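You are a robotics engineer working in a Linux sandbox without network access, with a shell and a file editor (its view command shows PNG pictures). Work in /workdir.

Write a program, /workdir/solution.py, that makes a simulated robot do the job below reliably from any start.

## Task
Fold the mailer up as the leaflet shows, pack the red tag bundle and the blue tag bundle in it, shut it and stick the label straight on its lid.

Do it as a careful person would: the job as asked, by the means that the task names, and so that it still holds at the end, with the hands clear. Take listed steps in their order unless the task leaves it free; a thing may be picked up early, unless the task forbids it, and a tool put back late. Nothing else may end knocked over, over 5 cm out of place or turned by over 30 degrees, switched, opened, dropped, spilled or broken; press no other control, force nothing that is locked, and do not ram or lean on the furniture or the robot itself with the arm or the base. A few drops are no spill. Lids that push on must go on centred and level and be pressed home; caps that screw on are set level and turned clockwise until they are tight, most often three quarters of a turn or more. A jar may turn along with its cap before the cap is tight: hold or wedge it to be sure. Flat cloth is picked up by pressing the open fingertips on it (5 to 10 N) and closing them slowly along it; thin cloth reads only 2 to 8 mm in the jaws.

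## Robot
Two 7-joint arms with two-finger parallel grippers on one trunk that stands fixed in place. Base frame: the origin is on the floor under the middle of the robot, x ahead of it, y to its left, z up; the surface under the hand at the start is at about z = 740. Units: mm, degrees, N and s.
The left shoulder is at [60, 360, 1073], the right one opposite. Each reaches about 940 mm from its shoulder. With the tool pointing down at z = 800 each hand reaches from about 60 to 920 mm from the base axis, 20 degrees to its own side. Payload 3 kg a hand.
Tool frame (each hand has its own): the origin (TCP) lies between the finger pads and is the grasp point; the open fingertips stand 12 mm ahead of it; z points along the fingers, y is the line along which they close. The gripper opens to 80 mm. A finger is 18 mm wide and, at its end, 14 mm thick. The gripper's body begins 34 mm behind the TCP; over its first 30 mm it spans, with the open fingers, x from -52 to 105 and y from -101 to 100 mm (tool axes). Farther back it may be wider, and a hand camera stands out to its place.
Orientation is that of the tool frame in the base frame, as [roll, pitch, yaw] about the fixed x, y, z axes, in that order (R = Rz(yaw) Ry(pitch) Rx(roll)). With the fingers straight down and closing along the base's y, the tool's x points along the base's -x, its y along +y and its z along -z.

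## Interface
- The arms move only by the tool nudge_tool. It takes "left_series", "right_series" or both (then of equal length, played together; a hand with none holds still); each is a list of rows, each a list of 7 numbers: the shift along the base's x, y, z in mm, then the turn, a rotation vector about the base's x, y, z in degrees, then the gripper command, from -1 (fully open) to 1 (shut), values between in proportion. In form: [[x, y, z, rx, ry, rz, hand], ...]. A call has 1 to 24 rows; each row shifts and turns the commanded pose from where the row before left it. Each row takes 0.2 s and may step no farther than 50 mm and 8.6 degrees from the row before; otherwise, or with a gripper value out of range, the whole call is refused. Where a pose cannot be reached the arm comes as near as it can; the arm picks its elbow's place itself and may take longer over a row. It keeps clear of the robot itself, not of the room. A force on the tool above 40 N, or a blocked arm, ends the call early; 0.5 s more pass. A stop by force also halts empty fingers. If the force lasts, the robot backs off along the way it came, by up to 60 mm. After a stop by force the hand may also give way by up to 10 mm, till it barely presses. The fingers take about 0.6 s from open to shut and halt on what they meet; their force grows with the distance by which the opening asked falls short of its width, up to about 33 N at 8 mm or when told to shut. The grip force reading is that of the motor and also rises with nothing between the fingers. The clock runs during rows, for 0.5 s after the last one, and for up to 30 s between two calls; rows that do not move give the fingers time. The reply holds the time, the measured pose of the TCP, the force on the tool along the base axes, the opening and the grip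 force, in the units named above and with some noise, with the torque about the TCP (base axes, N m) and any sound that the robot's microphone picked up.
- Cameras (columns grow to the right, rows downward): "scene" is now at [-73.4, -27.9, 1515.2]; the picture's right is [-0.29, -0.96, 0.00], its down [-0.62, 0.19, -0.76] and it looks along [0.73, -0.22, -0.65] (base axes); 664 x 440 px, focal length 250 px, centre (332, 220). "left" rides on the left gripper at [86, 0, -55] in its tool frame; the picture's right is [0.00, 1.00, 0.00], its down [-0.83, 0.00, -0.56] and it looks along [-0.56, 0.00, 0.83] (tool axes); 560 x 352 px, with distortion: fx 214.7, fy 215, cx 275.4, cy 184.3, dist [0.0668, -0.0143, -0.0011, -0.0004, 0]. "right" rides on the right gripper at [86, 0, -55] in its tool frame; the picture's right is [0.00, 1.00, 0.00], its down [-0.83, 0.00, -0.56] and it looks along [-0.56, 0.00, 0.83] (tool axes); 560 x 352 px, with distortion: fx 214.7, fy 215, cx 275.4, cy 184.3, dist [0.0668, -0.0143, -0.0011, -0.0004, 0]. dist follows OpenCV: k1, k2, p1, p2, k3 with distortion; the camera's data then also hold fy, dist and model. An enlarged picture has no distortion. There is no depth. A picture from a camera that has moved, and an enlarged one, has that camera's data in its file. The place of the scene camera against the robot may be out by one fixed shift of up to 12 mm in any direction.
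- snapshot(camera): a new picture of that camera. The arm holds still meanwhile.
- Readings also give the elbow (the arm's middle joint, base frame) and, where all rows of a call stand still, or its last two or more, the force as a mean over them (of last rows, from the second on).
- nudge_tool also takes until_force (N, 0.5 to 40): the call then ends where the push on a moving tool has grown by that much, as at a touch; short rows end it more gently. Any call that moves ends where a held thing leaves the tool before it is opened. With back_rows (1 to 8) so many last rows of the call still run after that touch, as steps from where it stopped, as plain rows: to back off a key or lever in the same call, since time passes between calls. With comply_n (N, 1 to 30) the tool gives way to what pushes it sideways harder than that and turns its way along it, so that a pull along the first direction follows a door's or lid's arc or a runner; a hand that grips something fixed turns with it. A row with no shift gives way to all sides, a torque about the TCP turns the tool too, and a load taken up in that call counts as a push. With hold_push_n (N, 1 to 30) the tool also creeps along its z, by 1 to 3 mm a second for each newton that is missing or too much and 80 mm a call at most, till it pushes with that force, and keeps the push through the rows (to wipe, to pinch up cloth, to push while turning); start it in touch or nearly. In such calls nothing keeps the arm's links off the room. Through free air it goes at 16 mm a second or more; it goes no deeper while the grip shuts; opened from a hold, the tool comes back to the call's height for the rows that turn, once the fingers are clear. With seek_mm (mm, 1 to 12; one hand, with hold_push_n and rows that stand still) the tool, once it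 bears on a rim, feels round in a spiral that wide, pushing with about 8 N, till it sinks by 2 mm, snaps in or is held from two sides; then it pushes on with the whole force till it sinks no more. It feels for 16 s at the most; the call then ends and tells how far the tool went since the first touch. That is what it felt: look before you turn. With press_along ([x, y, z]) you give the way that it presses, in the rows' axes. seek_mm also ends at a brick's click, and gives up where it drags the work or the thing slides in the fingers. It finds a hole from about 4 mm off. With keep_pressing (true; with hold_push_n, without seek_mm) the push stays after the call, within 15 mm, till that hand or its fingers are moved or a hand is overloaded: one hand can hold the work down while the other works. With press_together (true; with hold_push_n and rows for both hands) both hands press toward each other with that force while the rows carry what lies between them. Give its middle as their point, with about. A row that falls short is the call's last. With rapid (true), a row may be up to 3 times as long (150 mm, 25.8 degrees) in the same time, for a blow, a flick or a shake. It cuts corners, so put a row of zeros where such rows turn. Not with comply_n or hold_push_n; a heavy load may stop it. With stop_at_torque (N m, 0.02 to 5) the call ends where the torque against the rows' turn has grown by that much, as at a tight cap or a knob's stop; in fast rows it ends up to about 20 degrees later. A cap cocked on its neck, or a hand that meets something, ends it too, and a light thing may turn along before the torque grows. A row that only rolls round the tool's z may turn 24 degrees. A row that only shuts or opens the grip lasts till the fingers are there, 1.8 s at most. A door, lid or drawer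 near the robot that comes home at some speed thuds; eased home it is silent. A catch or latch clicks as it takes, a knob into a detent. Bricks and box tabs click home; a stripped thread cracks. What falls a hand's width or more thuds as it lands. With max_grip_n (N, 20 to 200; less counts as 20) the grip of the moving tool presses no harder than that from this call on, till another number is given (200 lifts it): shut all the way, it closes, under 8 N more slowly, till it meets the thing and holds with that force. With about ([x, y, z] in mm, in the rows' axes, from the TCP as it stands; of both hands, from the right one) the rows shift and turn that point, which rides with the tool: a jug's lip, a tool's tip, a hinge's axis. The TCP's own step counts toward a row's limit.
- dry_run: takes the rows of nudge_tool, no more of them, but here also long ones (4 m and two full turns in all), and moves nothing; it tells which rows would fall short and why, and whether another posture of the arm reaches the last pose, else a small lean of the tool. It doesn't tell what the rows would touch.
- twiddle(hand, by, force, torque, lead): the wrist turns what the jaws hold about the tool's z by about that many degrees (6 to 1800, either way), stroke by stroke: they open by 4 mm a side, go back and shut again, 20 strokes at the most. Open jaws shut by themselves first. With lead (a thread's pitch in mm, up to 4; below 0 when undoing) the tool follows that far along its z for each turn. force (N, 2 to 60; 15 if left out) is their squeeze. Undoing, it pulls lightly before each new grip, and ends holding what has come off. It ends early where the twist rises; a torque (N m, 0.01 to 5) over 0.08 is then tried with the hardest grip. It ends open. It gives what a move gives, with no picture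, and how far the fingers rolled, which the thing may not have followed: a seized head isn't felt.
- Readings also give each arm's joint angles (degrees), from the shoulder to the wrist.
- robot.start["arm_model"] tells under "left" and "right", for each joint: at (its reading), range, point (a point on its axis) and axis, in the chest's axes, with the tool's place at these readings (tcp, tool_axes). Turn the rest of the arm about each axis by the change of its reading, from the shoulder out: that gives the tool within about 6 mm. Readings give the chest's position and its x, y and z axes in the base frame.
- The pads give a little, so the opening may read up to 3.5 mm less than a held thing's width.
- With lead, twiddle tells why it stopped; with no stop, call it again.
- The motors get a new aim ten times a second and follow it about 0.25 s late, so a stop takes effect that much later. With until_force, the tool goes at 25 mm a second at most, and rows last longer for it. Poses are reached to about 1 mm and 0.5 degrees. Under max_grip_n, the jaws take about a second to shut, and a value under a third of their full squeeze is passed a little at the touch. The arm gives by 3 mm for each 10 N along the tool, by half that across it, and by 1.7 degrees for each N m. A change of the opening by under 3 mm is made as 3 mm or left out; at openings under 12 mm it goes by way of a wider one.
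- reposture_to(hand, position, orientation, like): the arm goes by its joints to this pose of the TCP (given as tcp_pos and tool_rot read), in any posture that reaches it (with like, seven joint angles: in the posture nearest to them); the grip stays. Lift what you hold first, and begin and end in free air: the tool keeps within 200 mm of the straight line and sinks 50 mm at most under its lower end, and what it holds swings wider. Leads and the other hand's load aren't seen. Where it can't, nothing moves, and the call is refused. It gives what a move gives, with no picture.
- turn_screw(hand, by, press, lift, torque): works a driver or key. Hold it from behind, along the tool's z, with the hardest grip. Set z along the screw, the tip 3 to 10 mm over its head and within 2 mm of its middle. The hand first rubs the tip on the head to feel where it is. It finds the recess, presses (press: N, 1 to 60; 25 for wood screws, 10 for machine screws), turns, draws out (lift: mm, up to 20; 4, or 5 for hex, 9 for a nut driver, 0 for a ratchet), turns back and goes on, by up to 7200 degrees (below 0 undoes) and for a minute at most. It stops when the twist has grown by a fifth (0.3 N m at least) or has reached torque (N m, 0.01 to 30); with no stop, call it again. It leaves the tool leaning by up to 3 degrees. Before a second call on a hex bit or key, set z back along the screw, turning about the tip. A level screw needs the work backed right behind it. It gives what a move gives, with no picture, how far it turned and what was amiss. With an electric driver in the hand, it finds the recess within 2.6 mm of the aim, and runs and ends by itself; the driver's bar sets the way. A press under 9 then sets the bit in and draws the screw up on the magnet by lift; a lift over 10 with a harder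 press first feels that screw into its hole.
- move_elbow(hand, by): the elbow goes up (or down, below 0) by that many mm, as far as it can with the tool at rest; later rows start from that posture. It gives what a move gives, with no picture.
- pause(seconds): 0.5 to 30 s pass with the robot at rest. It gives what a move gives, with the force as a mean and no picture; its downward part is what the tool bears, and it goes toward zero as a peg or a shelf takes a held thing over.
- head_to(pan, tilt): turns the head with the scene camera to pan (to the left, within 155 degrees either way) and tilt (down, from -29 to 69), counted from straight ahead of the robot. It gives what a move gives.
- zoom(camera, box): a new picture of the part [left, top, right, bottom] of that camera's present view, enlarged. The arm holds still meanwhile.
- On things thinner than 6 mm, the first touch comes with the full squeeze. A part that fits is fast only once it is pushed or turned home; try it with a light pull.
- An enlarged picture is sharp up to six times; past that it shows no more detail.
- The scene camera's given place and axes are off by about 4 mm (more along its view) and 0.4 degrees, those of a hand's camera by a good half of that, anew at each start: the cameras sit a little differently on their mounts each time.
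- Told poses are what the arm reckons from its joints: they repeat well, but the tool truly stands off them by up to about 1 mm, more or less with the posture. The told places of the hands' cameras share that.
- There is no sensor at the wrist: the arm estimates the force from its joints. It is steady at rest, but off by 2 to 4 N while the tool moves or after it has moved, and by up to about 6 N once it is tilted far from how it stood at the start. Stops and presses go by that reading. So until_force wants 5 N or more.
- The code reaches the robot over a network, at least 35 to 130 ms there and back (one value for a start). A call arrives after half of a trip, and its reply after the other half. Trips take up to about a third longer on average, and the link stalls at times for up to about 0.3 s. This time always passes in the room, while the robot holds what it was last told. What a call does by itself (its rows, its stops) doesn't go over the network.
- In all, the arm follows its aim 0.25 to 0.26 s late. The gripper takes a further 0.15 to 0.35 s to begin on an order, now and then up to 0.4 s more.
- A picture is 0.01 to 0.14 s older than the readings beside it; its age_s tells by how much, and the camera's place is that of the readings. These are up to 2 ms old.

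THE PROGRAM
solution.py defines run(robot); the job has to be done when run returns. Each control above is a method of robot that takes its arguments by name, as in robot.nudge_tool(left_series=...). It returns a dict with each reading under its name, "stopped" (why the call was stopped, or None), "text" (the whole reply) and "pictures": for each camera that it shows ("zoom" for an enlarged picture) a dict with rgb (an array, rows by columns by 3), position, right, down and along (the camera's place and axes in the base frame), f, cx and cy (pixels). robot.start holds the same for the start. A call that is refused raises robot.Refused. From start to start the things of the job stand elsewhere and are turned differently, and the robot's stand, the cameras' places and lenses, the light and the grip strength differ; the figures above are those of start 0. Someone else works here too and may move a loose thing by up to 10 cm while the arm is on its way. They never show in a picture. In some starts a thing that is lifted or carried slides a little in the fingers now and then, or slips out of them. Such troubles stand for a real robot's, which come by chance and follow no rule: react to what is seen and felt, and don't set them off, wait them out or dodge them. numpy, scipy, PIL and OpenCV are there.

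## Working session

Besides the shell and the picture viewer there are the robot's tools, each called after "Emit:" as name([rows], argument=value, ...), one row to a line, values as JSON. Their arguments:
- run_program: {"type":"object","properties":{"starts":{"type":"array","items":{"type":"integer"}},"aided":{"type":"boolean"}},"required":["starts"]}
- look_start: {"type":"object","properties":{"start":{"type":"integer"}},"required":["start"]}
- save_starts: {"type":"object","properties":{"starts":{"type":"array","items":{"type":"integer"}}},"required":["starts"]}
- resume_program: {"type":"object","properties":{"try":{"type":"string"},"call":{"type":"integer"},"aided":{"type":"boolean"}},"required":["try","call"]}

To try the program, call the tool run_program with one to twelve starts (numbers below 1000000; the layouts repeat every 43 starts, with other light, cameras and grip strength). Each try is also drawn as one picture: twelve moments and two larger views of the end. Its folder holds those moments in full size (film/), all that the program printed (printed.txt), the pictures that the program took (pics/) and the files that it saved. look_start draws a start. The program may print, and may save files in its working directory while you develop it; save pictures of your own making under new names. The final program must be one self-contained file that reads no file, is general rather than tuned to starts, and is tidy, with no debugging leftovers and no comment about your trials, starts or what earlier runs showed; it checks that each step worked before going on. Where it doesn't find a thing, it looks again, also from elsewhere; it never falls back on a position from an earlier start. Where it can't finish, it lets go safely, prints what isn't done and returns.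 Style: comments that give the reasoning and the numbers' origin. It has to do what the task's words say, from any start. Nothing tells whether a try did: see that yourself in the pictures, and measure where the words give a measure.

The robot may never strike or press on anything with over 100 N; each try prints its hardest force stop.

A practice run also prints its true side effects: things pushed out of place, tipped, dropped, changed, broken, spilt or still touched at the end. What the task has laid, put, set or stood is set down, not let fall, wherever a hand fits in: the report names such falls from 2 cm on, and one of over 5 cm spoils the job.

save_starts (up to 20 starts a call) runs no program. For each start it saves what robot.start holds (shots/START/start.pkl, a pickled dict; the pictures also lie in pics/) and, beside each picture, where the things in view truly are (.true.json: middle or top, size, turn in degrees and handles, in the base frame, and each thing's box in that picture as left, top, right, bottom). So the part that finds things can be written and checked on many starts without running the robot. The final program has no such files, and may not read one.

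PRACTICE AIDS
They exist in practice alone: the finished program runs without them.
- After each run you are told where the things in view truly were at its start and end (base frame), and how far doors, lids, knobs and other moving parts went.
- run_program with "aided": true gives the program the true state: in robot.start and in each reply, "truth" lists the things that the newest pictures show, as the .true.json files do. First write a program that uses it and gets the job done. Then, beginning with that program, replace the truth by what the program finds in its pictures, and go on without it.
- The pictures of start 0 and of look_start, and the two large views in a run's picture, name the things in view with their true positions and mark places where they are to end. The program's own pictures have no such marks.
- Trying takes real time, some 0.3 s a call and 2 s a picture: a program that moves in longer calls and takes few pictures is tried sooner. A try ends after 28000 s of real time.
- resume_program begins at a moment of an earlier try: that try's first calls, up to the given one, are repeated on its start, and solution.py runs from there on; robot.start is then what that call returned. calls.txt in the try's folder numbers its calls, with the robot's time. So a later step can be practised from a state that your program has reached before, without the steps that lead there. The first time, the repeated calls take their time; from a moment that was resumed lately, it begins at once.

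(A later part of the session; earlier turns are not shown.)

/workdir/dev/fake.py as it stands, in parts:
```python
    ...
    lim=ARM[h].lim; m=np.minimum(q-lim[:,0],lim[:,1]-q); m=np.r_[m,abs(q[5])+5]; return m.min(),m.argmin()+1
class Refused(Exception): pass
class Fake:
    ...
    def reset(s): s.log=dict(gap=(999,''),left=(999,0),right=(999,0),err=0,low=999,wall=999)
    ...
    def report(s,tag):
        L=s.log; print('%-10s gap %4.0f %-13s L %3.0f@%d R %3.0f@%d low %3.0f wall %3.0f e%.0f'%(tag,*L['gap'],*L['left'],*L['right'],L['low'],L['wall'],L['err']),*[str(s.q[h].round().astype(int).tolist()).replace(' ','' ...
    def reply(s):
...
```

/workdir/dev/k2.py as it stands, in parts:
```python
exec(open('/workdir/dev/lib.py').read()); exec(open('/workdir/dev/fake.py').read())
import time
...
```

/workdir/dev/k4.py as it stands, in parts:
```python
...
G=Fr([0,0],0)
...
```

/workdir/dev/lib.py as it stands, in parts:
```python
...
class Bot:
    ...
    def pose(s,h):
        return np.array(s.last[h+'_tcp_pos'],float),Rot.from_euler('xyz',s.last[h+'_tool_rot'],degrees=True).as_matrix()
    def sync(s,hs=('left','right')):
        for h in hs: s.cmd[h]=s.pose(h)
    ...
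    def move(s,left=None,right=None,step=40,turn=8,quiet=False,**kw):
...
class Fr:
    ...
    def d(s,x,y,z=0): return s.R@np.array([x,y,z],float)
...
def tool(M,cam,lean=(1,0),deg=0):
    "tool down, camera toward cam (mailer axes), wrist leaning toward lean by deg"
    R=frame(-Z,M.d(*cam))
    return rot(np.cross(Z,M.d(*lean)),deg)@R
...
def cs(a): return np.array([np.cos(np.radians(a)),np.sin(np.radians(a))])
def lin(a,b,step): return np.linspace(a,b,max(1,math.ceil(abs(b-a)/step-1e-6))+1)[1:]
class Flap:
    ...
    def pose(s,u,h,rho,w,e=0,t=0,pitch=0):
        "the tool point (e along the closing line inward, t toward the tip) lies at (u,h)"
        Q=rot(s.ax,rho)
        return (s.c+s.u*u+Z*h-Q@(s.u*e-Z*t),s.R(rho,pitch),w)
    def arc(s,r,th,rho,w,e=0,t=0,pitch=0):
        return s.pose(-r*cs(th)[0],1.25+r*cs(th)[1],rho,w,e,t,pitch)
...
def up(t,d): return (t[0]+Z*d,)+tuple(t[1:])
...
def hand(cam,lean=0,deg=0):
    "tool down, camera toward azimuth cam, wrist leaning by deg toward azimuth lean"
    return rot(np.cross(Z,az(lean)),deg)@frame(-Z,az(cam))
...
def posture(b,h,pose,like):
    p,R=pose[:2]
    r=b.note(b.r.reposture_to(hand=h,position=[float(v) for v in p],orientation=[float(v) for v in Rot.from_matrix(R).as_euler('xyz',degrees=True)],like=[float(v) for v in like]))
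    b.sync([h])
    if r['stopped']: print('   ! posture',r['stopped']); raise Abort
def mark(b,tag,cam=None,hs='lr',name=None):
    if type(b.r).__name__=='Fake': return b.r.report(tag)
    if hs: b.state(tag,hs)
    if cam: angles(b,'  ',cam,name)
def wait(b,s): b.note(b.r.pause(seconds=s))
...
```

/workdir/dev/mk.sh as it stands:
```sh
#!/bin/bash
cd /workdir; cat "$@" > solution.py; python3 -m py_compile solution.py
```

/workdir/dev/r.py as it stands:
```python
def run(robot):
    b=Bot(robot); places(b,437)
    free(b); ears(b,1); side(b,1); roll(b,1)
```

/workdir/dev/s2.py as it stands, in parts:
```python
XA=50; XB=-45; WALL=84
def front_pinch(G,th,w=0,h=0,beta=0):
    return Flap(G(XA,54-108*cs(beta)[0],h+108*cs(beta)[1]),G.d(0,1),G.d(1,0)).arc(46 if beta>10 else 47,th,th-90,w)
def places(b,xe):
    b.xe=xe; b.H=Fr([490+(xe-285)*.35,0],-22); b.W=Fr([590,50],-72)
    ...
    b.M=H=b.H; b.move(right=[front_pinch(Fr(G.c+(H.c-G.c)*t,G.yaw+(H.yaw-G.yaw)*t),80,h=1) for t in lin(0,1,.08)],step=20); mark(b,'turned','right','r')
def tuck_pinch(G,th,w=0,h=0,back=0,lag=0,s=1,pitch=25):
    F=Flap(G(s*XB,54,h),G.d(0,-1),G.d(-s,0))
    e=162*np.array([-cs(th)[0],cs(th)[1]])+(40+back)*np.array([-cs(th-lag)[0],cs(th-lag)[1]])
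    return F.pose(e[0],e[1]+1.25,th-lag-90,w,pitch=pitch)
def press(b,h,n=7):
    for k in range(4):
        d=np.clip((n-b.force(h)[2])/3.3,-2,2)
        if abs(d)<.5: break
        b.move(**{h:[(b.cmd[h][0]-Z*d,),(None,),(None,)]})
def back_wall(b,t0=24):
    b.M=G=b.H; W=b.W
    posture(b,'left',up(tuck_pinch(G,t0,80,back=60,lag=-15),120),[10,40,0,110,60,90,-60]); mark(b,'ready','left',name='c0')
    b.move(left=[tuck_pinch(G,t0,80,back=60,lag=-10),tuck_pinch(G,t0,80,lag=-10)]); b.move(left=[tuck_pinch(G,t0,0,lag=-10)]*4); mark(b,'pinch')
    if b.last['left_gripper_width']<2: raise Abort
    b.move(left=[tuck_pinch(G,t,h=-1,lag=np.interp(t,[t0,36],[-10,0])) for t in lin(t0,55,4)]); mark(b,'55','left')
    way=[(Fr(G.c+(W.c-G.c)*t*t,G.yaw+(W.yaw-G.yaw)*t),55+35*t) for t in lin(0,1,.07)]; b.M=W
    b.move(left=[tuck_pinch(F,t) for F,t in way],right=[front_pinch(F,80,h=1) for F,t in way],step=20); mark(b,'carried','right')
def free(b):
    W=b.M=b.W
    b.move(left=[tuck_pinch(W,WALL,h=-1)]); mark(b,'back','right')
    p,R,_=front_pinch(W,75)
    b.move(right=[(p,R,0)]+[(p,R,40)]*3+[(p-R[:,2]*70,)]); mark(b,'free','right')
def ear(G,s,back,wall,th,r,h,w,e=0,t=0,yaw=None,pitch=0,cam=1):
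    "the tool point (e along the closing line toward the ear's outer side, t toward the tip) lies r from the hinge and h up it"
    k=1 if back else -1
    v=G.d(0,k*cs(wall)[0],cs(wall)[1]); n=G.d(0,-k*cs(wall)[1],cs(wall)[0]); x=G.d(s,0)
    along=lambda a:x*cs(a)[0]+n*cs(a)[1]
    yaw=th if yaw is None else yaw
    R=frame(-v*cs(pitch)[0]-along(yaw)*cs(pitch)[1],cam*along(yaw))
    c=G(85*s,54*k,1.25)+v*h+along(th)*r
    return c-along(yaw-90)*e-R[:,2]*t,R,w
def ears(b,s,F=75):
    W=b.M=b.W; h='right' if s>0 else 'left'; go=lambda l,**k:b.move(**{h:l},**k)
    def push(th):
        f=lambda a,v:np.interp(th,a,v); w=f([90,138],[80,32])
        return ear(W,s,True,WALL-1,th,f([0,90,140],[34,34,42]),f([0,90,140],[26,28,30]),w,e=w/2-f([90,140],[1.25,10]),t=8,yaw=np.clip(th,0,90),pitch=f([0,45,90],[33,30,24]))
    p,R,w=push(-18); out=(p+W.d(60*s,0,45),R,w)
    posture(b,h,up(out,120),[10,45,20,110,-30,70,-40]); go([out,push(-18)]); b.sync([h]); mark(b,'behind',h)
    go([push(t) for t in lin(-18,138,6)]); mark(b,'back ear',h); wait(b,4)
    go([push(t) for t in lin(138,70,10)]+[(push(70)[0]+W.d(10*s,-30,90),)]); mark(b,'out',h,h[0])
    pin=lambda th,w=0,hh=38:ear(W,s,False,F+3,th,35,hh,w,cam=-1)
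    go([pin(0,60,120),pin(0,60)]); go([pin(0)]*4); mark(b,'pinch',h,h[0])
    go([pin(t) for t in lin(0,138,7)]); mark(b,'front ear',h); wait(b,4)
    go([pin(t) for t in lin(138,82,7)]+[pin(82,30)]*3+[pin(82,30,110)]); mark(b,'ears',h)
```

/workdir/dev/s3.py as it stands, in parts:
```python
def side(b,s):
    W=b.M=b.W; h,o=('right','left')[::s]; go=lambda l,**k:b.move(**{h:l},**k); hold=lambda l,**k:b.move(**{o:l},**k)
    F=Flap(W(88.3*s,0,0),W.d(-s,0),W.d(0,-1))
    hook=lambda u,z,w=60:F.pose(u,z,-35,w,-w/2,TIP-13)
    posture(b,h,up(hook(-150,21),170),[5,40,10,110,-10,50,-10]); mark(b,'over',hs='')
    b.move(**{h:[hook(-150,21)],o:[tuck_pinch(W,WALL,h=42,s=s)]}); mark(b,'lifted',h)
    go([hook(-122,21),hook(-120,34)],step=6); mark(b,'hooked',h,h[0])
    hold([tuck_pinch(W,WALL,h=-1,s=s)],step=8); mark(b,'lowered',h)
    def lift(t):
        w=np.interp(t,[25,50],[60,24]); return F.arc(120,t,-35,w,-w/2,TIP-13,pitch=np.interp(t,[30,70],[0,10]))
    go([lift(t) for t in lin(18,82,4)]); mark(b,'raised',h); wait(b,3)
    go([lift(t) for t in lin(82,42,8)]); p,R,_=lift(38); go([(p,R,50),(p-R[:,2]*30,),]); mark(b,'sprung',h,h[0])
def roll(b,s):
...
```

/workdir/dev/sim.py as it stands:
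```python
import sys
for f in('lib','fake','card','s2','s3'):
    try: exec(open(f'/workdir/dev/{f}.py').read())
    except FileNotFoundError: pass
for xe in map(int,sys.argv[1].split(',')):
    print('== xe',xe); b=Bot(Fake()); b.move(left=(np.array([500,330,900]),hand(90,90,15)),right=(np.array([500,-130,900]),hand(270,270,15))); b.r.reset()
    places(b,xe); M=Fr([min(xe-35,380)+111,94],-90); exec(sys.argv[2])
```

View /workdir/t.png

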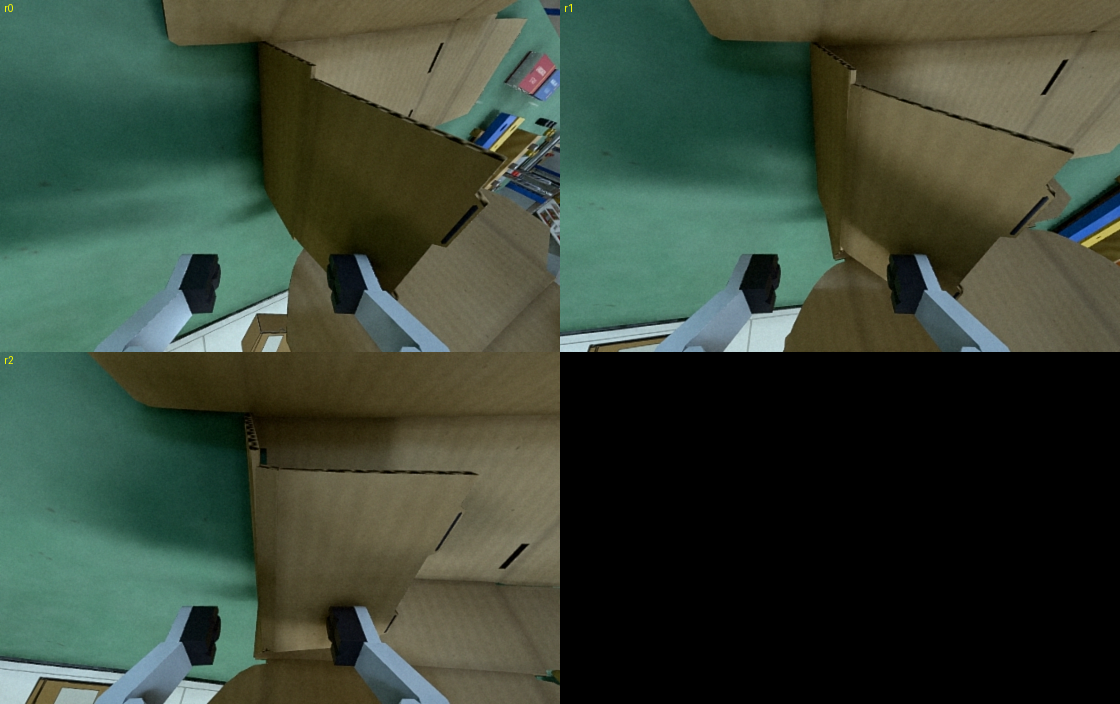

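```bash
cd /workdir; python3 - <<'E'
s=open('dev/s2.py').read()
a=s.index("def tuck_pinch"); z=s.index("def ear(")
s=s[:a]+'''def tuck_pinch(G,th,w=0,h=0,back=0,lag=0,s=1,pitch=25):
    F=Flap(G(s*XB,54,h),G.d(0,-1),G.d(-s,0))
    e=162*np.array([-cs(th)[0],cs(th)[1]])+(40+back)*np.array([-cs(th-lag)[0],cs(th-lag)[1]])
    return F.pose(e[0],e[1]+1.25,th-lag-90,w,pitch=pitch)
def holder(G,s,th=90,w=0,h=0,r=46):
    "the front wall held at the side opposite to s"
    return Flap(G(-s*XH,-54,h),G.d(0,1),G.d(-s,0)).arc(r,th,th-90,w,pitch=PH)
def back_wall(b,t0=24,top=146):
    b.M=G=b.H
    p,R,_=front_pinch(G,76)
    b.move(right=[(p,R,0)]+[(p,R,40)]*3+[(p-R[:,2]*70,)]); mark(b,'free','right')
    flap=lambda z:(G(180,0,z),tool(G,(1,0),(1,0),0),56)
    b.move(right=[flap(110),flap(24)]); mark(b,'flap',hs='')
    posture(b,'left',up(tuck_pinch(G,t0,80,back=60,lag=-15),120),[10,40,0,110,60,90,-60]); mark(b,'ready','left',name='c0')
    b.sync(); b.move(right=[flap(12)]*2,step=4)
    b.move(left=[tuck_pinch(G,t0,80,back=60,lag=-10),tuck_pinch(G,t0,80,lag=-10)]); b.move(left=[tuck_pinch(G,t0,0,lag=-10)]*4); mark(b,'pinch')
    if b.last['left_gripper_width']<2: raise Abort
    at=lambda t,w=0,back=0:tuck_pinch(G,t,w,h=-.5,back=back,lag=np.interp(t,[t0,36,100,top],[-10,0,0,14]))
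    b.move(left=[at(t) for t in lin(t0,90,5)]); mark(b,'90','left')
    b.move(left=[at(t) for t in lin(90,top,5)]); mark(b,'over','right'); wait(b,4)
    b.move(left=[at(t) for t in lin(top,88,5)]+[at(88,40)]*3+[at(88,40,50)]); mark(b,'let go','right')
    b.move(left=[holder(G,1,76,50,r=240),holder(G,1,76,50)]); b.move(left=[holder(G,1,76)]*4); mark(b,'held','right')
    b.move(right=[flap(30),flap(140),(flap(200)[0]+[0,-200,0],)]); mark(b,'flap off',hs='')
    carry(b,1,G,b.W)
def carry(b,s,G,W):
    h='left' if s>0 else 'right'; b.M=W
    b.move(**{h:[holder(Fr(G.c+(W.c-G.c)*t,G.yaw+(W.yaw-G.yaw)*t),s,80,h=1) for t in lin(0,1,.1)]+[holder(W,s,85,h=.5),holder(W,s,90,h=-.5)]},step=20); mark(b,'carried',h)
'''+s[z:]
s=s.replace("XA=50; XB=-45; WALL=84","XA=50; XB=-45; WALL=86; XH=50; PH=28").replace("def ears(b,s,F=75)","def ears(b,s,F=87)")
open('dev/s2.py','w').write(s)
s=open('dev/s3.py').read()
s=s.replace("o:[tuck_pinch(W,WALL,h=42,s=s)]","o:[holder(W,s,h=28)]").replace("hold([tuck_pinch(W,WALL,h=-1,s=s)],step=8);","hold([holder(W,s,h=3)]+[holder(W,s,h=z) for z in lin(3,-.5,.9)],step=8);")
open('dev/s3.py','w').write(s)
E
python3 dev/sim.py 285,485 "front_wall(b,M); back_wall(b); ears(b,1); side(b,1); roll(b,1)"
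```

```text
== xe 285
above      gap   52 hand/hand     L  26@4 R  24@4 low 193 wall 132 e0 [-33,35,62,111,-13,83,37] [29,-4,41,150,-47,32,20]
held       gap   83 cam/hand      L  49@2 R  25@4 low  72 wall 135 e0 [-25,50,47,121,-26,61,42] [32,32,30,137,-94,38,56]
kink       gap   68 wrist/hand    L  49@2 R  31@4 low  72 wall 135 e0 [-25,50,47,121,-26,61,42] [20,9,36,141,-65,30,22]
pinch      gap   80 wrist/hand    L  49@2 R  32@4 low  72 wall 135 e0 [-25,50,47,121,-26,61,42] [21,12,36,142,-69,31,27]
let go     gap   75 cam/hand      L  49@2 R  32@4 low  72 wall 135 e0 [-78,8,69,119,-12,93,-5] [25,16,35,142,-77,33,38]
down       gap  224 base/flange   L  55@4 R  33@4 low 120 wall 135 e0 [-78,8,69,119,-12,93,-5] [24,27,30,137,-80,29,35]
126        gap  249 base/flange   L  55@4 R  31@8 low  96 wall 110 e0 [-78,8,69,119,-12,93,-5] [-7,56,53,114,-22,59,-31]
80         gap  256 base/hand     L  55@4 R  30@8 low 106 wall 113 e0 [-78,8,69,119,-12,93,-5] [19,28,32,136,-62,25,15]
turned     gap  280 base/hand     L  55@4 R  21@8 low 129 wall  69 e0 [-78,8,69,119,-12,93,-5] [-21,40,45,129,-57,23,-89]
free       gap  392 hand/hand     L  55@4 R  22@8 low 126 wall  38 e0 [-78,8,69,119,-12,93,-5] [-36,33,58,137,-49,22,-97]
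flap       gap  383 hand/hand     L  55@4 R  35@8 low 107 wall  44 e0 [-78,8,69,119,-12,93,-5] [-11,58,42,95,-50,48,-104]
ready      gap  271 finger/flange L  37@4 R  41@2 low 107 wall  93 e0 [2,2,-8,137,67,63,-60] [-11,58,42,95,-50,48,-104]
pinch      gap  216 finger/hand   L  37@4 R  40@2 low  95 wall  94 e0 [3,24,-4,135,84,61,-81] [-10,59,41,94,-51,47,-104]
90         gap  108 hand/wrist    L   8@8 R  40@2 low  95 wall  95 e0 [16,-1,16,150,-33,7,42] [-10,59,41,94,-51,47,-104]
over       gap   83 cam/wrist     L  18@8 R  40@2 low  95 wall  95 e0 [41,30,25,117,-68,69,78] [-10,59,41,94,-51,47,-104]
let go     gap   83 cam/wrist     L  10@8 R  40@2 low  95 wall  95 e0 [18,-9,17,151,-5,13,19] [-10,59,41,94,-51,47,-104]
held       gap   95 cam/wrist     L  16@7 R  40@2 low  95 wall  95 e0 [21,32,29,128,-93,36,103] [-10,59,41,94,-51,47,-104]
flap off   gap   94 wrist/wrist   L  16@7 R  42@2 low 110 wall   5 e0 [21,32,29,128,-93,36,103] [-45,33,59,112,-35,55,-126]
carried    gap  247 wrist/wrist   L   6@8 R  60@8 low 113 wall   5 e0 [0,43,19,107,-146,-19,89] [-45,33,59,112,-35,55,-126]
behind     gap  149 finger/finger L  14@6 R  37@2 low  97 wall   5 e0 [0,43,19,107,-146,-19,89] [-19,62,46,94,-11,43,-87]
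back ear   gap  -20 hand/hand     L  14@6 R   7@8 low  97 wall  47 e0 [0,43,19,107,-146,-19,89] [48,44,-14,108,14,11,8]
out        gap  -19 hand/hand     L  14@6 R   8@8 low 113 wall 135 e0 [0,43,19,107,-146,-19,89] [28,25,5,125,10,8,-16]
pinch      gap   38 cam/cam       L  14@6 R  14@8 low 114 wall 135 e0 [0,43,19,107,-146,-19,89] [55,38,-26,116,31,32,80]
front ear  gap   -0 cam/hand      L  14@6 R  37@8 low 114 wall 135 e0 [0,43,19,107,-146,-19,89] [33,39,1,109,-1,32,-32]
ears       gap   -0 cam/hand      L  14@6 R  37@8 low 114 wall 135 e0 [0,43,19,107,-146,-19,89] [42,31,-12,110,10,40,14]
over       gap   44 cam/hand      L  14@6 R  45@8 low 114 wall  90 e0 [0,43,19,107,-146,-19,89] [-11,27,25,105,28,57,-23]
lifted     gap  193 cam/hand      L  11@6 R  48@8 low  96 wall  88 e0 [2,39,18,108,-145,-22,91] [-8,46,23,103,27,43,-31]
hooked     gap  164 cam/hand      L  11@6 R  46@8 low  96 wall  91 e0 [2,39,18,108,-145,-22,91] [-7,44,24,104,28,42,-29]
lowered    gap  164 cam/hand      L  12@6 R  47@8 low 109 wall 100 e0 [0,43,19,107,-145,-19,89] [-7,44,24,104,28,42,-29]
raised     gap   97 wrist/hand    L  14@6 R  33@8 low 114 wall 103 e0 [0,43,19,107,-145,-19,89] [-4,34,32,114,38,28,-27]
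sprung     gap  113 wrist/hand    L  14@6 R  33@8 low 114 wall  98 e0 [0,43,19,107,-145,-19,89] [-8,36,26,108,30,43,-27]
behind     gap  212 cam/hand      L  14@6 R  38@8 low 114 wall  75 e0 [0,43,19,107,-145,-19,89] [-12,40,23,111,30,33,-36]
upright    gap  115 cam/hand      L  14@6 R  33@8 low 114 wall  89 e0 [0,43,19,107,-145,-19,89] [-3,35,27,115,33,28,-25]
45         gap   57 cam/hand      L  14@6 R  29@8 low 114 wall 135 e0 [0,43,19,107,-145,-19,89] [19,32,11,115,14,25,-2]
90         gap    8 cam/hand      L  14@6 R  31@8 low 114 wall 135 e0 [0,43,19,107,-145,-19,89] [34,36,-2,109,0,31,15]
down       gap    1 hand/hand     L  14@6 R  33@8 low 114 wall 135 e0 [0,43,19,107,-145,-19,89] [34,41,-2,108,0,28,15]
near       gap    5 hand/hand     L  14@6 R  32@8 low 114 wall 135 e0 [0,43,19,107,-145,-19,89] [33,40,-2,109,0,27,13]
shut       gap   18 cam/hand      L  14@6 R  32@8 low 114 wall 135 e0 [0,43,19,107,-145,-19,89] [33,40,-2,109,0,27,13]
off        gap   17 cam/hand      L  14@6 R  33@8 low 114 wall 135 e0 [0,43,19,107,-145,-19,89] [33,30,-2,111,0,36,13]
== xe 485
above      gap  124 hand/hand     L  26@4 R  33@4 low 216 wall 135 e0 [-15,53,50,75,-20,99,34] [0,10,53,139,-62,33,15]
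held       gap   83 cam/hand      L  37@2 R  36@4 low  72 wall 135 e0 [-16,62,44,90,-27,77,36] [13,41,36,127,-99,39,40]
kink       gap   60 wrist/hand    L  37@2 R  41@8 low  72 wall 135 e0 [-16,62,44,90,-27,77,36] [1,25,45,126,-73,36,12]
pinch      gap   72 wrist/hand    L  37@2 R  41@8 low  72 wall 135 e0 [-16,62,44,90,-27,77,36] [3,26,44,128,-76,36,17]
let go     gap   75 cam/hand      L  37@2 R  41@8 low  72 wall 135 e0 [-71,6,60,119,-10,93,-6] [6,28,42,130,-83,36,26]
down       gap  268 hand/flange   L  55@4 R  40@8 low 120 wall 135 e0 [-71,6,60,119,-10,93,-6] [5,44,37,114,-78,35,9]
126        gap  268 hand/flange   L  55@4 R  24@2 low  96 wall 122 e0 [-71,6,60,119,-10,93,-6] [3,75,51,65,-28,87,-43]
80         gap  268 hand/flange   L  55@4 R  29@2 low 106 wall 123 e0 [-71,6,60,119,-10,93,-6] [1,47,41,111,-62,39,-7]
turned     gap  285 hand/flange   L  55@4 R  37@8 low 129 wall  26 e0 [-71,6,60,119,-10,93,-6] [-27,54,53,116,-63,36,-93]
free       gap  399 hand/hand     L  55@4 R  36@8 low 126 wall  -2 e0 [-71,6,60,119,-10,93,-6] [-38,47,62,124,-58,34,-97]
flap       gap  399 hand/hand     L  55@4 R  29@2 low 107 wall  11 e0 [-71,6,60,119,-10,93,-6] [-9,70,48,75,-55,59,-110]
ready      gap  271 finger/flange L  51@4 R  29@2 low 107 wall  94 e0 [4,12,-10,123,67,65,-58] [-9,70,48,75,-55,59,-110]
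pinch      gap  216 finger/hand   L  51@4 R  28@2 low  95 wall  95 e0 [4,31,-5,122,82,63,-75] [-9,71,48,74,-55,58,-110]
90         gap   99 hand/wrist    L  11@8 R  28@2 low  95 wall  96 e0 [56,8,-25,141,-7,8,17] [-9,71,48,74,-55,58,-110]
over       gap   76 cam/wrist     L  16@8 R  28@2 low  95 wall  96 e0 [89,37,-35,113,-40,46,59] [-9,71,48,74,-55,58,-110]
let go     gap   76 cam/wrist     L  12@8 R  28@2 low  95 wall  96 e0 [55,1,-24,140,-6,14,14] [-9,71,48,74,-55,58,-110]
held       gap   86 hand/fore     L  13@8 R  28@2 low  95 wall  96 e0 [71,37,-29,123,-61,8,83] [-9,71,48,74,-55,58,-110]
flap off   gap  116 wrist/wrist   L  13@8 R  30@2 low 110 wall  -8 e0 [71,37,-29,123,-61,8,83] [-39,48,61,94,-46,66,-125]
carried    gap  283 wrist/wrist   L   0@6 R  51@2 low 113 wall  -8 e0 [29,41,-16,116,-98,-33,51] [-39,48,61,94,-46,66,-125]
behind     gap  149 finger/finger L   0@6 R  37@2 low  97 wall  -8 e0 [29,41,-16,116,-98,-33,51] [-19,62,46,94,-11,43,-87]
back ear   gap  -20 hand/hand     L   0@6 R   7@8 low  97 wall  47 e0 [29,41,-16,116,-98,-33,51] [48,44,-14,108,14,11,8]
out        gap  -19 hand/hand     L   0@6 R   8@8 low 113 wall 135 e0 [29,41,-16,116,-98,-33,51] [28,25,5,125,10,8,-16]
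pinch      gap   38 cam/cam       L   0@6 R  14@8 low 114 wall 135 e0 [29,41,-16,116,-98,-33,51] [55,38,-26,116,31,32,80]
front ear  gap   -0 cam/hand      L   0@6 R  37@8 low 114 wall 135 e0 [29,41,-16,116,-98,-33,51] [33,39,1,109,-1,32,-32]
ears       gap   -0 cam/hand      L   0@6 R  37@8 low 114 wall 135 e0 [29,41,-16,116,-98,-33,51] [42,31,-12,110,10,40,14]
over       gap   44 cam/hand      L   0@6 R  45@8 low 114 wall  90 e0 [29,41,-16,116,-98,-33,51] [-11,27,25,105,28,57,-23]
lifted     gap  193 cam/hand      L   0@6 R  48@8 low  96 wall  88 e0 [28,38,-15,115,-105,-33,59] [-8,46,23,103,27,43,-31]
hooked     gap  164 cam/hand      L   0@6 R  46@8 low  96 wall  91 e0 [28,38,-15,115,-105,-33,59] [-7,44,24,104,28,42,-29]
lowered    gap  164 cam/hand      L   0@6 R  47@8 low 109 wall 100 e0 [25,41,-12,116,-100,-31,52] [-7,44,24,104,28,42,-29]
raised     gap  110 cam/finger    L   2@6 R  33@8 low 114 wall 103 e0 [25,41,-12,116,-100,-31,52] [-4,34,32,114,38,28,-27]
sprung     gap  121 cam/hand      L   2@6 R  33@8 low 114 wall  98 e0 [25,41,-12,116,-100,-31,52] [-8,36,26,108,30,43,-27]
behind     gap  212 cam/hand      L   2@6 R  38@8 low 114 wall  75 e0 [25,41,-12,116,-100,-31,52] [-12,40,23,111,30,33,-36]
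upright    gap  115 cam/hand      L   2@6 R  33@8 low 114 wall  89 e0 [25,41,-12,116,-100,-31,52] [-3,35,27,115,33,28,-25]
45         gap   57 cam/hand      L   2@6 R  29@8 low 114 wall 135 e0 [25,41,-12,116,-100,-31,52] [19,32,11,115,14,25,-2]
90         gap    8 cam/hand      L   2@6 R  31@8 low 114 wall 135 e0 [25,41,-12,116,-100,-31,52] [34,36,-2,109,0,31,15]
down       gap    1 hand/hand     L   2@6 R  33@8 low 114 wall 135 e0 [25,41,-12,116,-100,-31,52] [34,41,-2,108,0,28,15]
near       gap    5 hand/hand     L   2@6 R  32@8 low 114 wall 135 e0 [25,41,-12,116,-100,-31,52] [33,40,-2,109,0,27,13]
shut       gap   18 cam/hand      L   2@6 R  32@8 low 114 wall 135 e0 [25,41,-12,116,-100,-31,52] [33,40,-2,109,0,27,13]
off        gap   17 cam/hand      L   2@6 R  33@8 low 114 wall 135 e0 [25,41,-12,116,-100,-31,52] [33,30,-2,111,0,36,13]
```

```bash
cd /workdir; python3 - <<'E'
s=open('dev/s2.py').read()
a=s.index("def holder"); z=s.index("def ear(")
s=s[:a]+'''def back_wall(b,t0=24,top=146):
    b.M=G=b.H
    p,R,_=front_pinch(G,76)
    b.move(right=[(p,R,0)]+[(p,R,40)]*3+[(p-R[:,2]*45,)]); mark(b,'free','right')
    flap=lambda z:(G(180,0,z),tool(G,(1,0),(1,0),0),56)
    b.move(right=[flap(90),flap(24)]); mark(b,'flap',hs='')
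    tp=lambda *a,**k:tuck_pinch(G,*a,pitch=0,**k)
    posture(b,'left',up(tp(t0,80,back=60,lag=-15),120),[10,40,0,110,60,90,-60]); mark(b,'ready','left',name='c0')
    b.sync(); b.move(right=[flap(12)]*2,step=4)
    b.move(left=[tp(t0,80,back=60,lag=-10),tp(t0,80,lag=-10)]); b.move(left=[tp(t0,0,lag=-10)]*4); mark(b,'pinch')
    if b.last['left_gripper_width']<2: raise Abort
    at=lambda t:tp(t,h=-.5,lag=np.interp(t,[t0,36,100,top],[-10,0,0,14]))
    b.move(left=[at(t) for t in lin(t0,90,5)]); mark(b,'90','left')
    b.move(left=[at(t) for t in lin(90,top,5)]); mark(b,'over','right'); wait(b,4)
    b.move(left=[at(t) for t in lin(top,WALL,5)]); mark(b,'back','right')
    b.move(right=[flap(30),flap(90),(flap(90)[0]+[-60,-260,60],hand(270))]); mark(b,'flap off','right',hs='')
    b.M=W=b.W
    b.move(left=[tuck_pinch(Fr(G.c+(W.c-G.c)*t,G.yaw+(W.yaw-G.yaw)*t),WALL,h=.5,pitch=0) for t in lin(0,1,.07)],step=15); mark(b,'carried','right')
    b.move(left=[tuck_pinch(W,WALL,30,pitch=0)]*3+[tuck_pinch(W,WALL,30)]); mark(b,'loose','right')
    b.move(left=[tuck_pinch(W,WALL)]*4+[tuck_pinch(W,WALL,h=-1)]); mark(b,'held','right')
'''+s[z:]
s=s.replace("WALL=86; XH=50; PH=28","WALL=88").replace("def ears(b,s,F=87)","def ears(b,s,F=75)").replace("go([pin(0,60,120),pin(0,60)])","go([pin(0,76,120),pin(0,76)])")
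open('dev/s2.py','w').write(s)
s=open('dev/s3.py').read()
s=s.replace("o:[holder(W,s,h=28)]","o:[tuck_pinch(W,WALL,h=30,s=s)]").replace("hold([holder(W,s,h=3)]+[holder(W,s,h=z) for z in lin(3,-.5,.9)],step=8);","hold([tuck_pinch(W,WALL,h=z,s=s) for z in [3,*lin(3,-1,1)]],step=8);")
open('dev/s3.py','w').write(s)
s=open('dev/fake.py').read()
s=s.replace("*[str(s.q[h].round().astype(int).tolist()).replace(' ','') for h in ARM]); s.reset()","*[str(s.q[h].round().astype(int).tolist()).replace(' ','') for h in ARM if VERB]) if VERB or L['gap'][0]<60 or min(L['left'][0],L['right'][0])<20 or L['wall']<20 or L['err']>1 or L['low']<15 else 0; s.reset()").replace("class Refused","import os; VERB=os.environ.get('V')\nclass Refused")
open('dev/fake.py','w').write(s)
E
python3 dev/sim.py 285,485 "front_wall(b,M); back_wall(b); ears(b,1); side(b,1); roll(b,1)"
```

```text
== xe 285
above      gap   52 hand/hand     L  26@4 R  24@4 low 193 wall 132 e0
over       gap   52 cam/wrist     L  40@4 R  40@2 low  95 wall  96 e0
back       gap   52 cam/wrist     L  38@4 R  40@2 low  95 wall  96 e0
behind     gap  167 finger/cam    L  38@8 R  36@2 low  96 wall  16 e0
back ear   gap   41 hand/flange   L  38@8 R   5@8 low  97 wall  40 e0
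out        gap   42 hand/flange   L  38@8 R   6@8 low 110 wall 135 e0
pinch      gap   47 hand/hand     L  38@8 R  10@8 low 118 wall 135 e0
front ear  gap   63 hand/flange   L  38@8 R  18@8 low 119 wall 135 e0
ears       gap   53 hand/hand     L  38@8 R  19@8 low 124 wall 135 e0
over       gap   53 hand/hand     L  38@8 R  25@8 low 195 wall  90 e0
90         gap   45 finger/hand   L  38@8 R  31@8 low 155 wall 135 e0
down       gap   51 hand/flange   L  38@8 R  33@8 low 119 wall 135 e0
near       gap   55 hand/flange   L  38@8 R  32@8 low 119 wall 135 e0
off        gap   38 finger/hand   L  38@8 R  33@8 low 119 wall 135 e0
== xe 485
kink       gap   60 wrist/hand    L  37@2 R  41@8 low  72 wall 135 e0
free       gap  403 hand/hand     L  55@4 R  36@8 low 126 wall   5 e0
flap       gap  404 hand/hand     L  55@4 R  29@2 low 107 wall  16 e0
over       gap   15 flange/fore   L  51@8 R  28@2 low  95 wall  96 e0
back       gap   15 flange/fore   L  49@8 R  28@2 low  95 wall  96 e0
flap off   gap   69 hand/wrist    L  49@8 R  30@2 low 113 wall -15 e0
carried    gap  262 hand/wrist    L  50@8 R  55@8 low 233 wall -15 e0
loose      gap  321 wrist/wrist   L  39@8 R  55@8 low 233 wall -15 e0
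held       gap  360 hand/wrist    L  39@8 R  55@8 low 233 wall -15 e0
behind     gap  167 finger/cam    L  39@8 R  36@2 low  96 wall -15 e0
back ear   gap   41 hand/flange   L  39@8 R   5@8 low  97 wall  40 e0
out        gap   42 hand/flange   L  39@8 R   6@8 low 110 wall 135 e0
pinch      gap   47 hand/hand     L  39@8 R  10@8 low 118 wall 135 e0
front ear  gap   63 hand/flange   L  39@8 R  18@8 low 119 wall 135 e0
ears       gap   53 hand/hand     L  39@8 R  19@8 low 124 wall 135 e0
over       gap   53 hand/hand     L  39@8 R  25@8 low 195 wall  90 e0
90         gap   45 finger/hand   L  39@8 R  31@8 low 155 wall 135 e0
down       gap   51 hand/flange   L  39@8 R  33@8 low 119 wall 135 e0
near       gap   55 hand/flange   L  39@8 R  32@8 low 119 wall 135 e0
off        gap   38 finger/hand   L  39@8 R  33@8 low 119 wall 135 e0
```

```bash
cd /workdir; python3 - <<'E'
s=open('dev/s2.py').read()
s=s.replace("[(p-R[:,2]*45,)]); mark(b,'free','right')","[(p-R[:,2]*45,),(p+G.d(40,0,110),)]); mark(b,'free','right')")
s=s.replace("b.move(right=[flap(90),flap(24)]); mark(b,'flap',hs='')","posture(b,'right',flap(150),[35,45,-15,95,10,45,-90]); b.move(right=[flap(24)]); mark(b,'flap',hs='')")
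s=s.replace("(flap(90)[0]+[-60,-260,60],hand(270))","(flap(90)[0]+[-40,-200,60],hand(300))")
open('dev/s2.py','w').write(s)
open('dev/r.py','w').write("""def run(robot):
    b=Bot(robot); places(b,437)
    back_wall(b); ears(b,1); side(b,1); roll(b,1)
""")
E
V=1 python3 dev/sim.py 285,485 "front_wall(b,M); back_wall(b)" | grep -v -e above -e kink -e '^126' -e '^80' -e '^down' -e 'let go'; dev/mk.sh dev/lib.py dev/s2.py dev/s3.py dev/r.py
```

```text
== xe 285
held       gap   83 cam/hand      L  49@2 R  25@4 low  72 wall 135 e0 [-25,50,47,121,-26,61,42] [32,32,30,137,-94,38,56]
pinch      gap   80 wrist/hand    L  49@2 R  32@4 low  72 wall 135 e0 [-25,50,47,121,-26,61,42] [21,12,36,142,-69,31,27]
turned     gap  280 base/hand     L  55@4 R  21@8 low 129 wall  69 e0 [-78,8,69,119,-12,93,-5] [-21,40,45,129,-57,23,-89]
free       gap  383 hand/hand     L  55@4 R  22@8 low 126 wall  27 e0 [-78,8,69,119,-12,93,-5] [-40,34,65,131,-42,30,-104]
flap       gap  368 hand/wrist    L  55@4 R  35@8 low 107 wall  27 e0 [-78,8,69,119,-12,93,-5] [30,46,-4,98,5,36,-135]
ready      gap  245 finger/wrist  L  54@4 R  41@8 low 107 wall 135 e0 [4,12,-11,120,46,83,-49] [30,46,-4,98,5,36,-135]
pinch      gap  217 finger/hand   L  53@4 R  40@8 low  95 wall 135 e0 [5,30,-7,121,57,73,-63] [30,48,-4,97,5,35,-135]
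90         gap   48 hand/wrist    L  36@4 R  40@8 low  95 wall 135 e0 [34,3,2,136,0,41,14] [30,48,-4,97,5,35,-135]
over       gap  -45 flange/fore   L  40@4 R  40@8 low  95 wall 135 e0 [57,35,5,102,-35,77,58] [30,48,-4,97,5,35,-135]
back       gap  -45 flange/fore   L  38@4 R  40@8 low  95 wall 135 e0 [31,3,3,136,3,41,10] [30,48,-4,97,5,35,-135]
flap off   gap   39 hand/wrist    L  38@4 R  42@8 low 113 wall 135 e0 [31,3,3,136,3,41,10] [26,19,-16,124,8,38,-116]
carried    gap  173 hand/wrist    L  39@4 R  43@8 low 233 wall 135 e0 [21,22,2,108,1,52,-49] [26,19,-16,124,8,38,-116]
loose      gap  226 wrist/wrist   L  38@8 R  43@8 low 233 wall 135 e0 [8,18,13,119,32,33,-77] [26,19,-16,124,8,38,-116]
held       gap  264 hand/wrist    L  38@8 R  43@8 low 233 wall 135 e0 [8,18,13,119,32,33,-77] [26,19,-16,124,8,38,-116]
== xe 485
held       gap   83 cam/hand      L  37@2 R  36@4 low  72 wall 135 e0 [-16,62,44,90,-27,77,36] [13,41,36,127,-99,39,40]
pinch      gap   72 wrist/hand    L  37@2 R  41@8 low  72 wall 135 e0 [-16,62,44,90,-27,77,36] [3,26,44,128,-76,36,17]
turned     gap  285 hand/flange   L  55@4 R  37@8 low 129 wall  26 e0 [-71,6,60,119,-10,93,-6] [-27,54,53,116,-63,36,-93]
free       gap  397 hand/hand     L  55@4 R  36@8 low 126 wall  -5 e0 [-71,6,60,119,-10,93,-6] [-39,48,66,116,-52,42,-103]
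flap       gap  376 hand/wrist    L  55@4 R  43@2 low 107 wall  -5 e0 [-71,6,60,119,-10,93,-6] [27,56,-4,78,5,46,-137]
ready      gap  241 finger/wrist  L  55@4 R  43@2 low 107 wall 135 e0 [5,23,-12,104,47,87,-47] [27,56,-4,78,5,46,-137]
pinch      gap  214 hand/wrist    L  60@2 R  41@2 low  95 wall 135 e0 [5,39,-8,106,56,78,-58] [27,58,-4,78,5,45,-137]
90         gap   44 hand/fore     L  49@8 R  41@2 low  95 wall 135 e0 [43,12,-12,124,3,45,7] [27,58,-4,78,5,45,-137]
over       gap  -77 flange/fore   L  51@8 R  41@2 low  95 wall 135 e0 [67,41,-13,93,-27,74,47] [27,58,-4,78,5,45,-137]
back       gap  -78 flange/fore   L  49@8 R  41@2 low  95 wall 135 e0 [41,12,-11,124,6,44,4] [27,58,-4,78,5,45,-137]
flap off   gap   38 hand/wrist    L  49@8 R  44@2 low 113 wall 135 e0 [41,12,-11,124,6,44,4] [23,28,-15,108,10,45,-118]
carried    gap  172 hand/wrist    L  50@8 R  50@8 low 233 wall 135 e0 [29,22,-7,108,5,52,-52] [23,28,-15,108,10,45,-118]
loose      gap  223 wrist/wrist   L  39@8 R  50@8 low 233 wall 135 e0 [17,18,3,119,36,34,-80] [23,28,-15,108,10,45,-118]
held       gap  262 hand/wrist    L  39@8 R  50@8 low 233 wall 135 e0 [17,18,4,119,36,34,-80] [23,28,-15,108,10,45,-118]
```

```bash
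cd /workdir; python3 - <<'E'
s=open('dev/s2.py').read()
a=s.index("def back_wall"); z=s.index("def ear(")
s=s[:a]+'''def back_wall(b,t0=24,top=146):
    b.M=G=b.H; W=b.W
    tp=lambda *a,**k:tuck_pinch(*a,pitch=0,**k)
    posture(b,'left',up(tp(G,t0,80,back=60,lag=-15),120),[10,40,0,110,60,90,-60]); mark(b,'ready','left',name='c0')
    b.move(left=[tp(G,t0,80,back=60,lag=-10),tp(G,t0,80,lag=-10)]); b.move(left=[tp(G,t0,0,lag=-10)]*4); mark(b,'pinch')
    if b.last['left_gripper_width']<2: raise Abort
    b.move(left=[tp(G,t,h=-1,lag=np.interp(t,[t0,36],[-10,0])) for t in lin(t0,55,4)]); mark(b,'55','left')
    way=[(Fr(G.c+(W.c-G.c)*t*t,G.yaw+(W.yaw-G.yaw)*t),55+35*t) for t in lin(0,1,.07)]; b.M=W
    b.move(left=[tp(F,t) for F,t in way],right=[front_pinch(F,80,h=1) for F,t in way],step=20); mark(b,'carried','right'); wait(b,2)
    b.move(left=[tp(W,83,h=-1),tp(W,76,h=-2,lag=-7)]); mark(b,'eased','right')
    p,R,_=front_pinch(W,75)
    b.move(right=[(p,R,0)]+[(p,R,40)]*3+[(p-R[:,2]*45,)]); mark(b,'free','right')
    flap=lambda z:(W(180,0,z),tool(W,(1,0),(1,0),0),56)
    b.move(right=[flap(100),flap(24)]); b.sync(['right']); b.move(right=[flap(12)]*2,step=4); mark(b,'flap','right')
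    at=lambda t:tp(W,t,h=0,lag=np.interp(t,[76,90,100,top],[-7,0,0,14]))
    b.move(left=[at(t) for t in lin(76,top,5)]); mark(b,'over','right'); wait(b,4)
    b.move(left=[at(t) for t in lin(top,WALL,5)]); mark(b,'back','right')
    b.move(left=[tp(W,WALL,30)]*3+[tuck_pinch(W,WALL,30)]); mark(b,'loose','right')
    b.move(left=[tuck_pinch(W,WALL)]*4+[tuck_pinch(W,WALL,h=-1)]); mark(b,'held','right')
    b.move(right=[flap(30),flap(150)]); mark(b,'flap off','right',hs='')
'''+s[z:]
open('dev/s2.py','w').write(s)
E
V=1 python3 dev/sim.py 485 "front_wall(b,M); back_wall(b)" | tail -12; dev/mk.sh dev/lib.py dev/s2.py dev/s3.py dev/r.py
```

```text
ready      gap  262 finger/hand   L  55@4 R  41@8 low 129 wall  26 e0 [5,23,-12,104,47,87,-47] [-27,54,53,116,-63,36,-93]
pinch      gap  181 finger/hand   L  60@2 R  41@8 low 113 wall  26 e0 [5,39,-8,106,56,78,-58] [-27,54,53,116,-63,36,-93]
55         gap  146 finger/hand   L  54@4 R  41@8 low 123 wall  26 e0 [20,20,-10,120,45,59,-42] [-27,54,53,116,-63,36,-93]
carried    gap   36 hand/flange   L  54@8 R  35@8 low 129 wall  29 e0 [34,21,-11,110,5,49,-51] [-10,45,43,117,-65,33,-28]
eased      gap   60 hand/flange   L  64@8 R  38@8 low 129 wall 104 e0 [29,30,-10,96,11,60,-58] [-10,45,43,117,-65,33,-28]
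free       gap   73 hand/hand     L  65@8 R  32@8 low 125 wall 103 e0 [29,30,-10,96,11,60,-58] [-12,36,45,124,-67,28,-24]
flap       gap   89 hand/hand     L  65@8 R  37@8 low  95 wall  54 e0 [29,30,-10,96,11,60,-58] [-17,56,42,102,-53,44,-55]
over       gap  121 cam/flange    L  28@8 R  43@2 low  95 wall  65 e0 [70,16,-30,138,-81,28,45] [-17,56,42,102,-53,44,-55]
back       gap  121 cam/flange    L  28@8 R  43@2 low  95 wall  65 e0 [35,22,-13,108,7,51,-53] [-17,56,42,102,-53,44,-55]
loose      gap  131 cam/flange    L  40@8 R  43@2 low  95 wall  65 e0 [23,18,-2,119,39,35,-81] [-17,56,42,102,-53,44,-55]
held       gap  160 cam/flange    L  40@8 R  43@2 low  95 wall  65 e0 [23,18,-2,119,39,35,-81] [-17,56,42,102,-53,44,-55]
flap off   gap  160 cam/flange    L  40@8 R  45@2 low 113 wall  51 e0 [23,18,-2,119,39,35,-81] [-25,42,54,106,-42,54,-60]
```

```bash
cd /workdir; sed -i 's/tuck_pinch(\*a,pitch=0,\*\*k)/tuck_pinch(*a,pitch=6,**k)/; s/XB=-45/XB=-50/' dev/s2.py; python3 dev/sim.py 485 "front_wall(b,M); back_wall(b)"; dev/mk.sh dev/lib.py dev/s2.py dev/s3.py dev/r.py
```

```text
== xe 485
kink       gap   60 wrist/hand    L  37@2 R  41@8 low  72 wall 135 e0
carried    gap   45 hand/flange   L  48@8 R  35@8 low 129 wall  29 e0
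over       gap  133 cam/flange    L  19@8 R  43@2 low  95 wall  65 e0
back       gap  133 cam/flange    L  19@8 R  43@2 low  95 wall  65 e0
```

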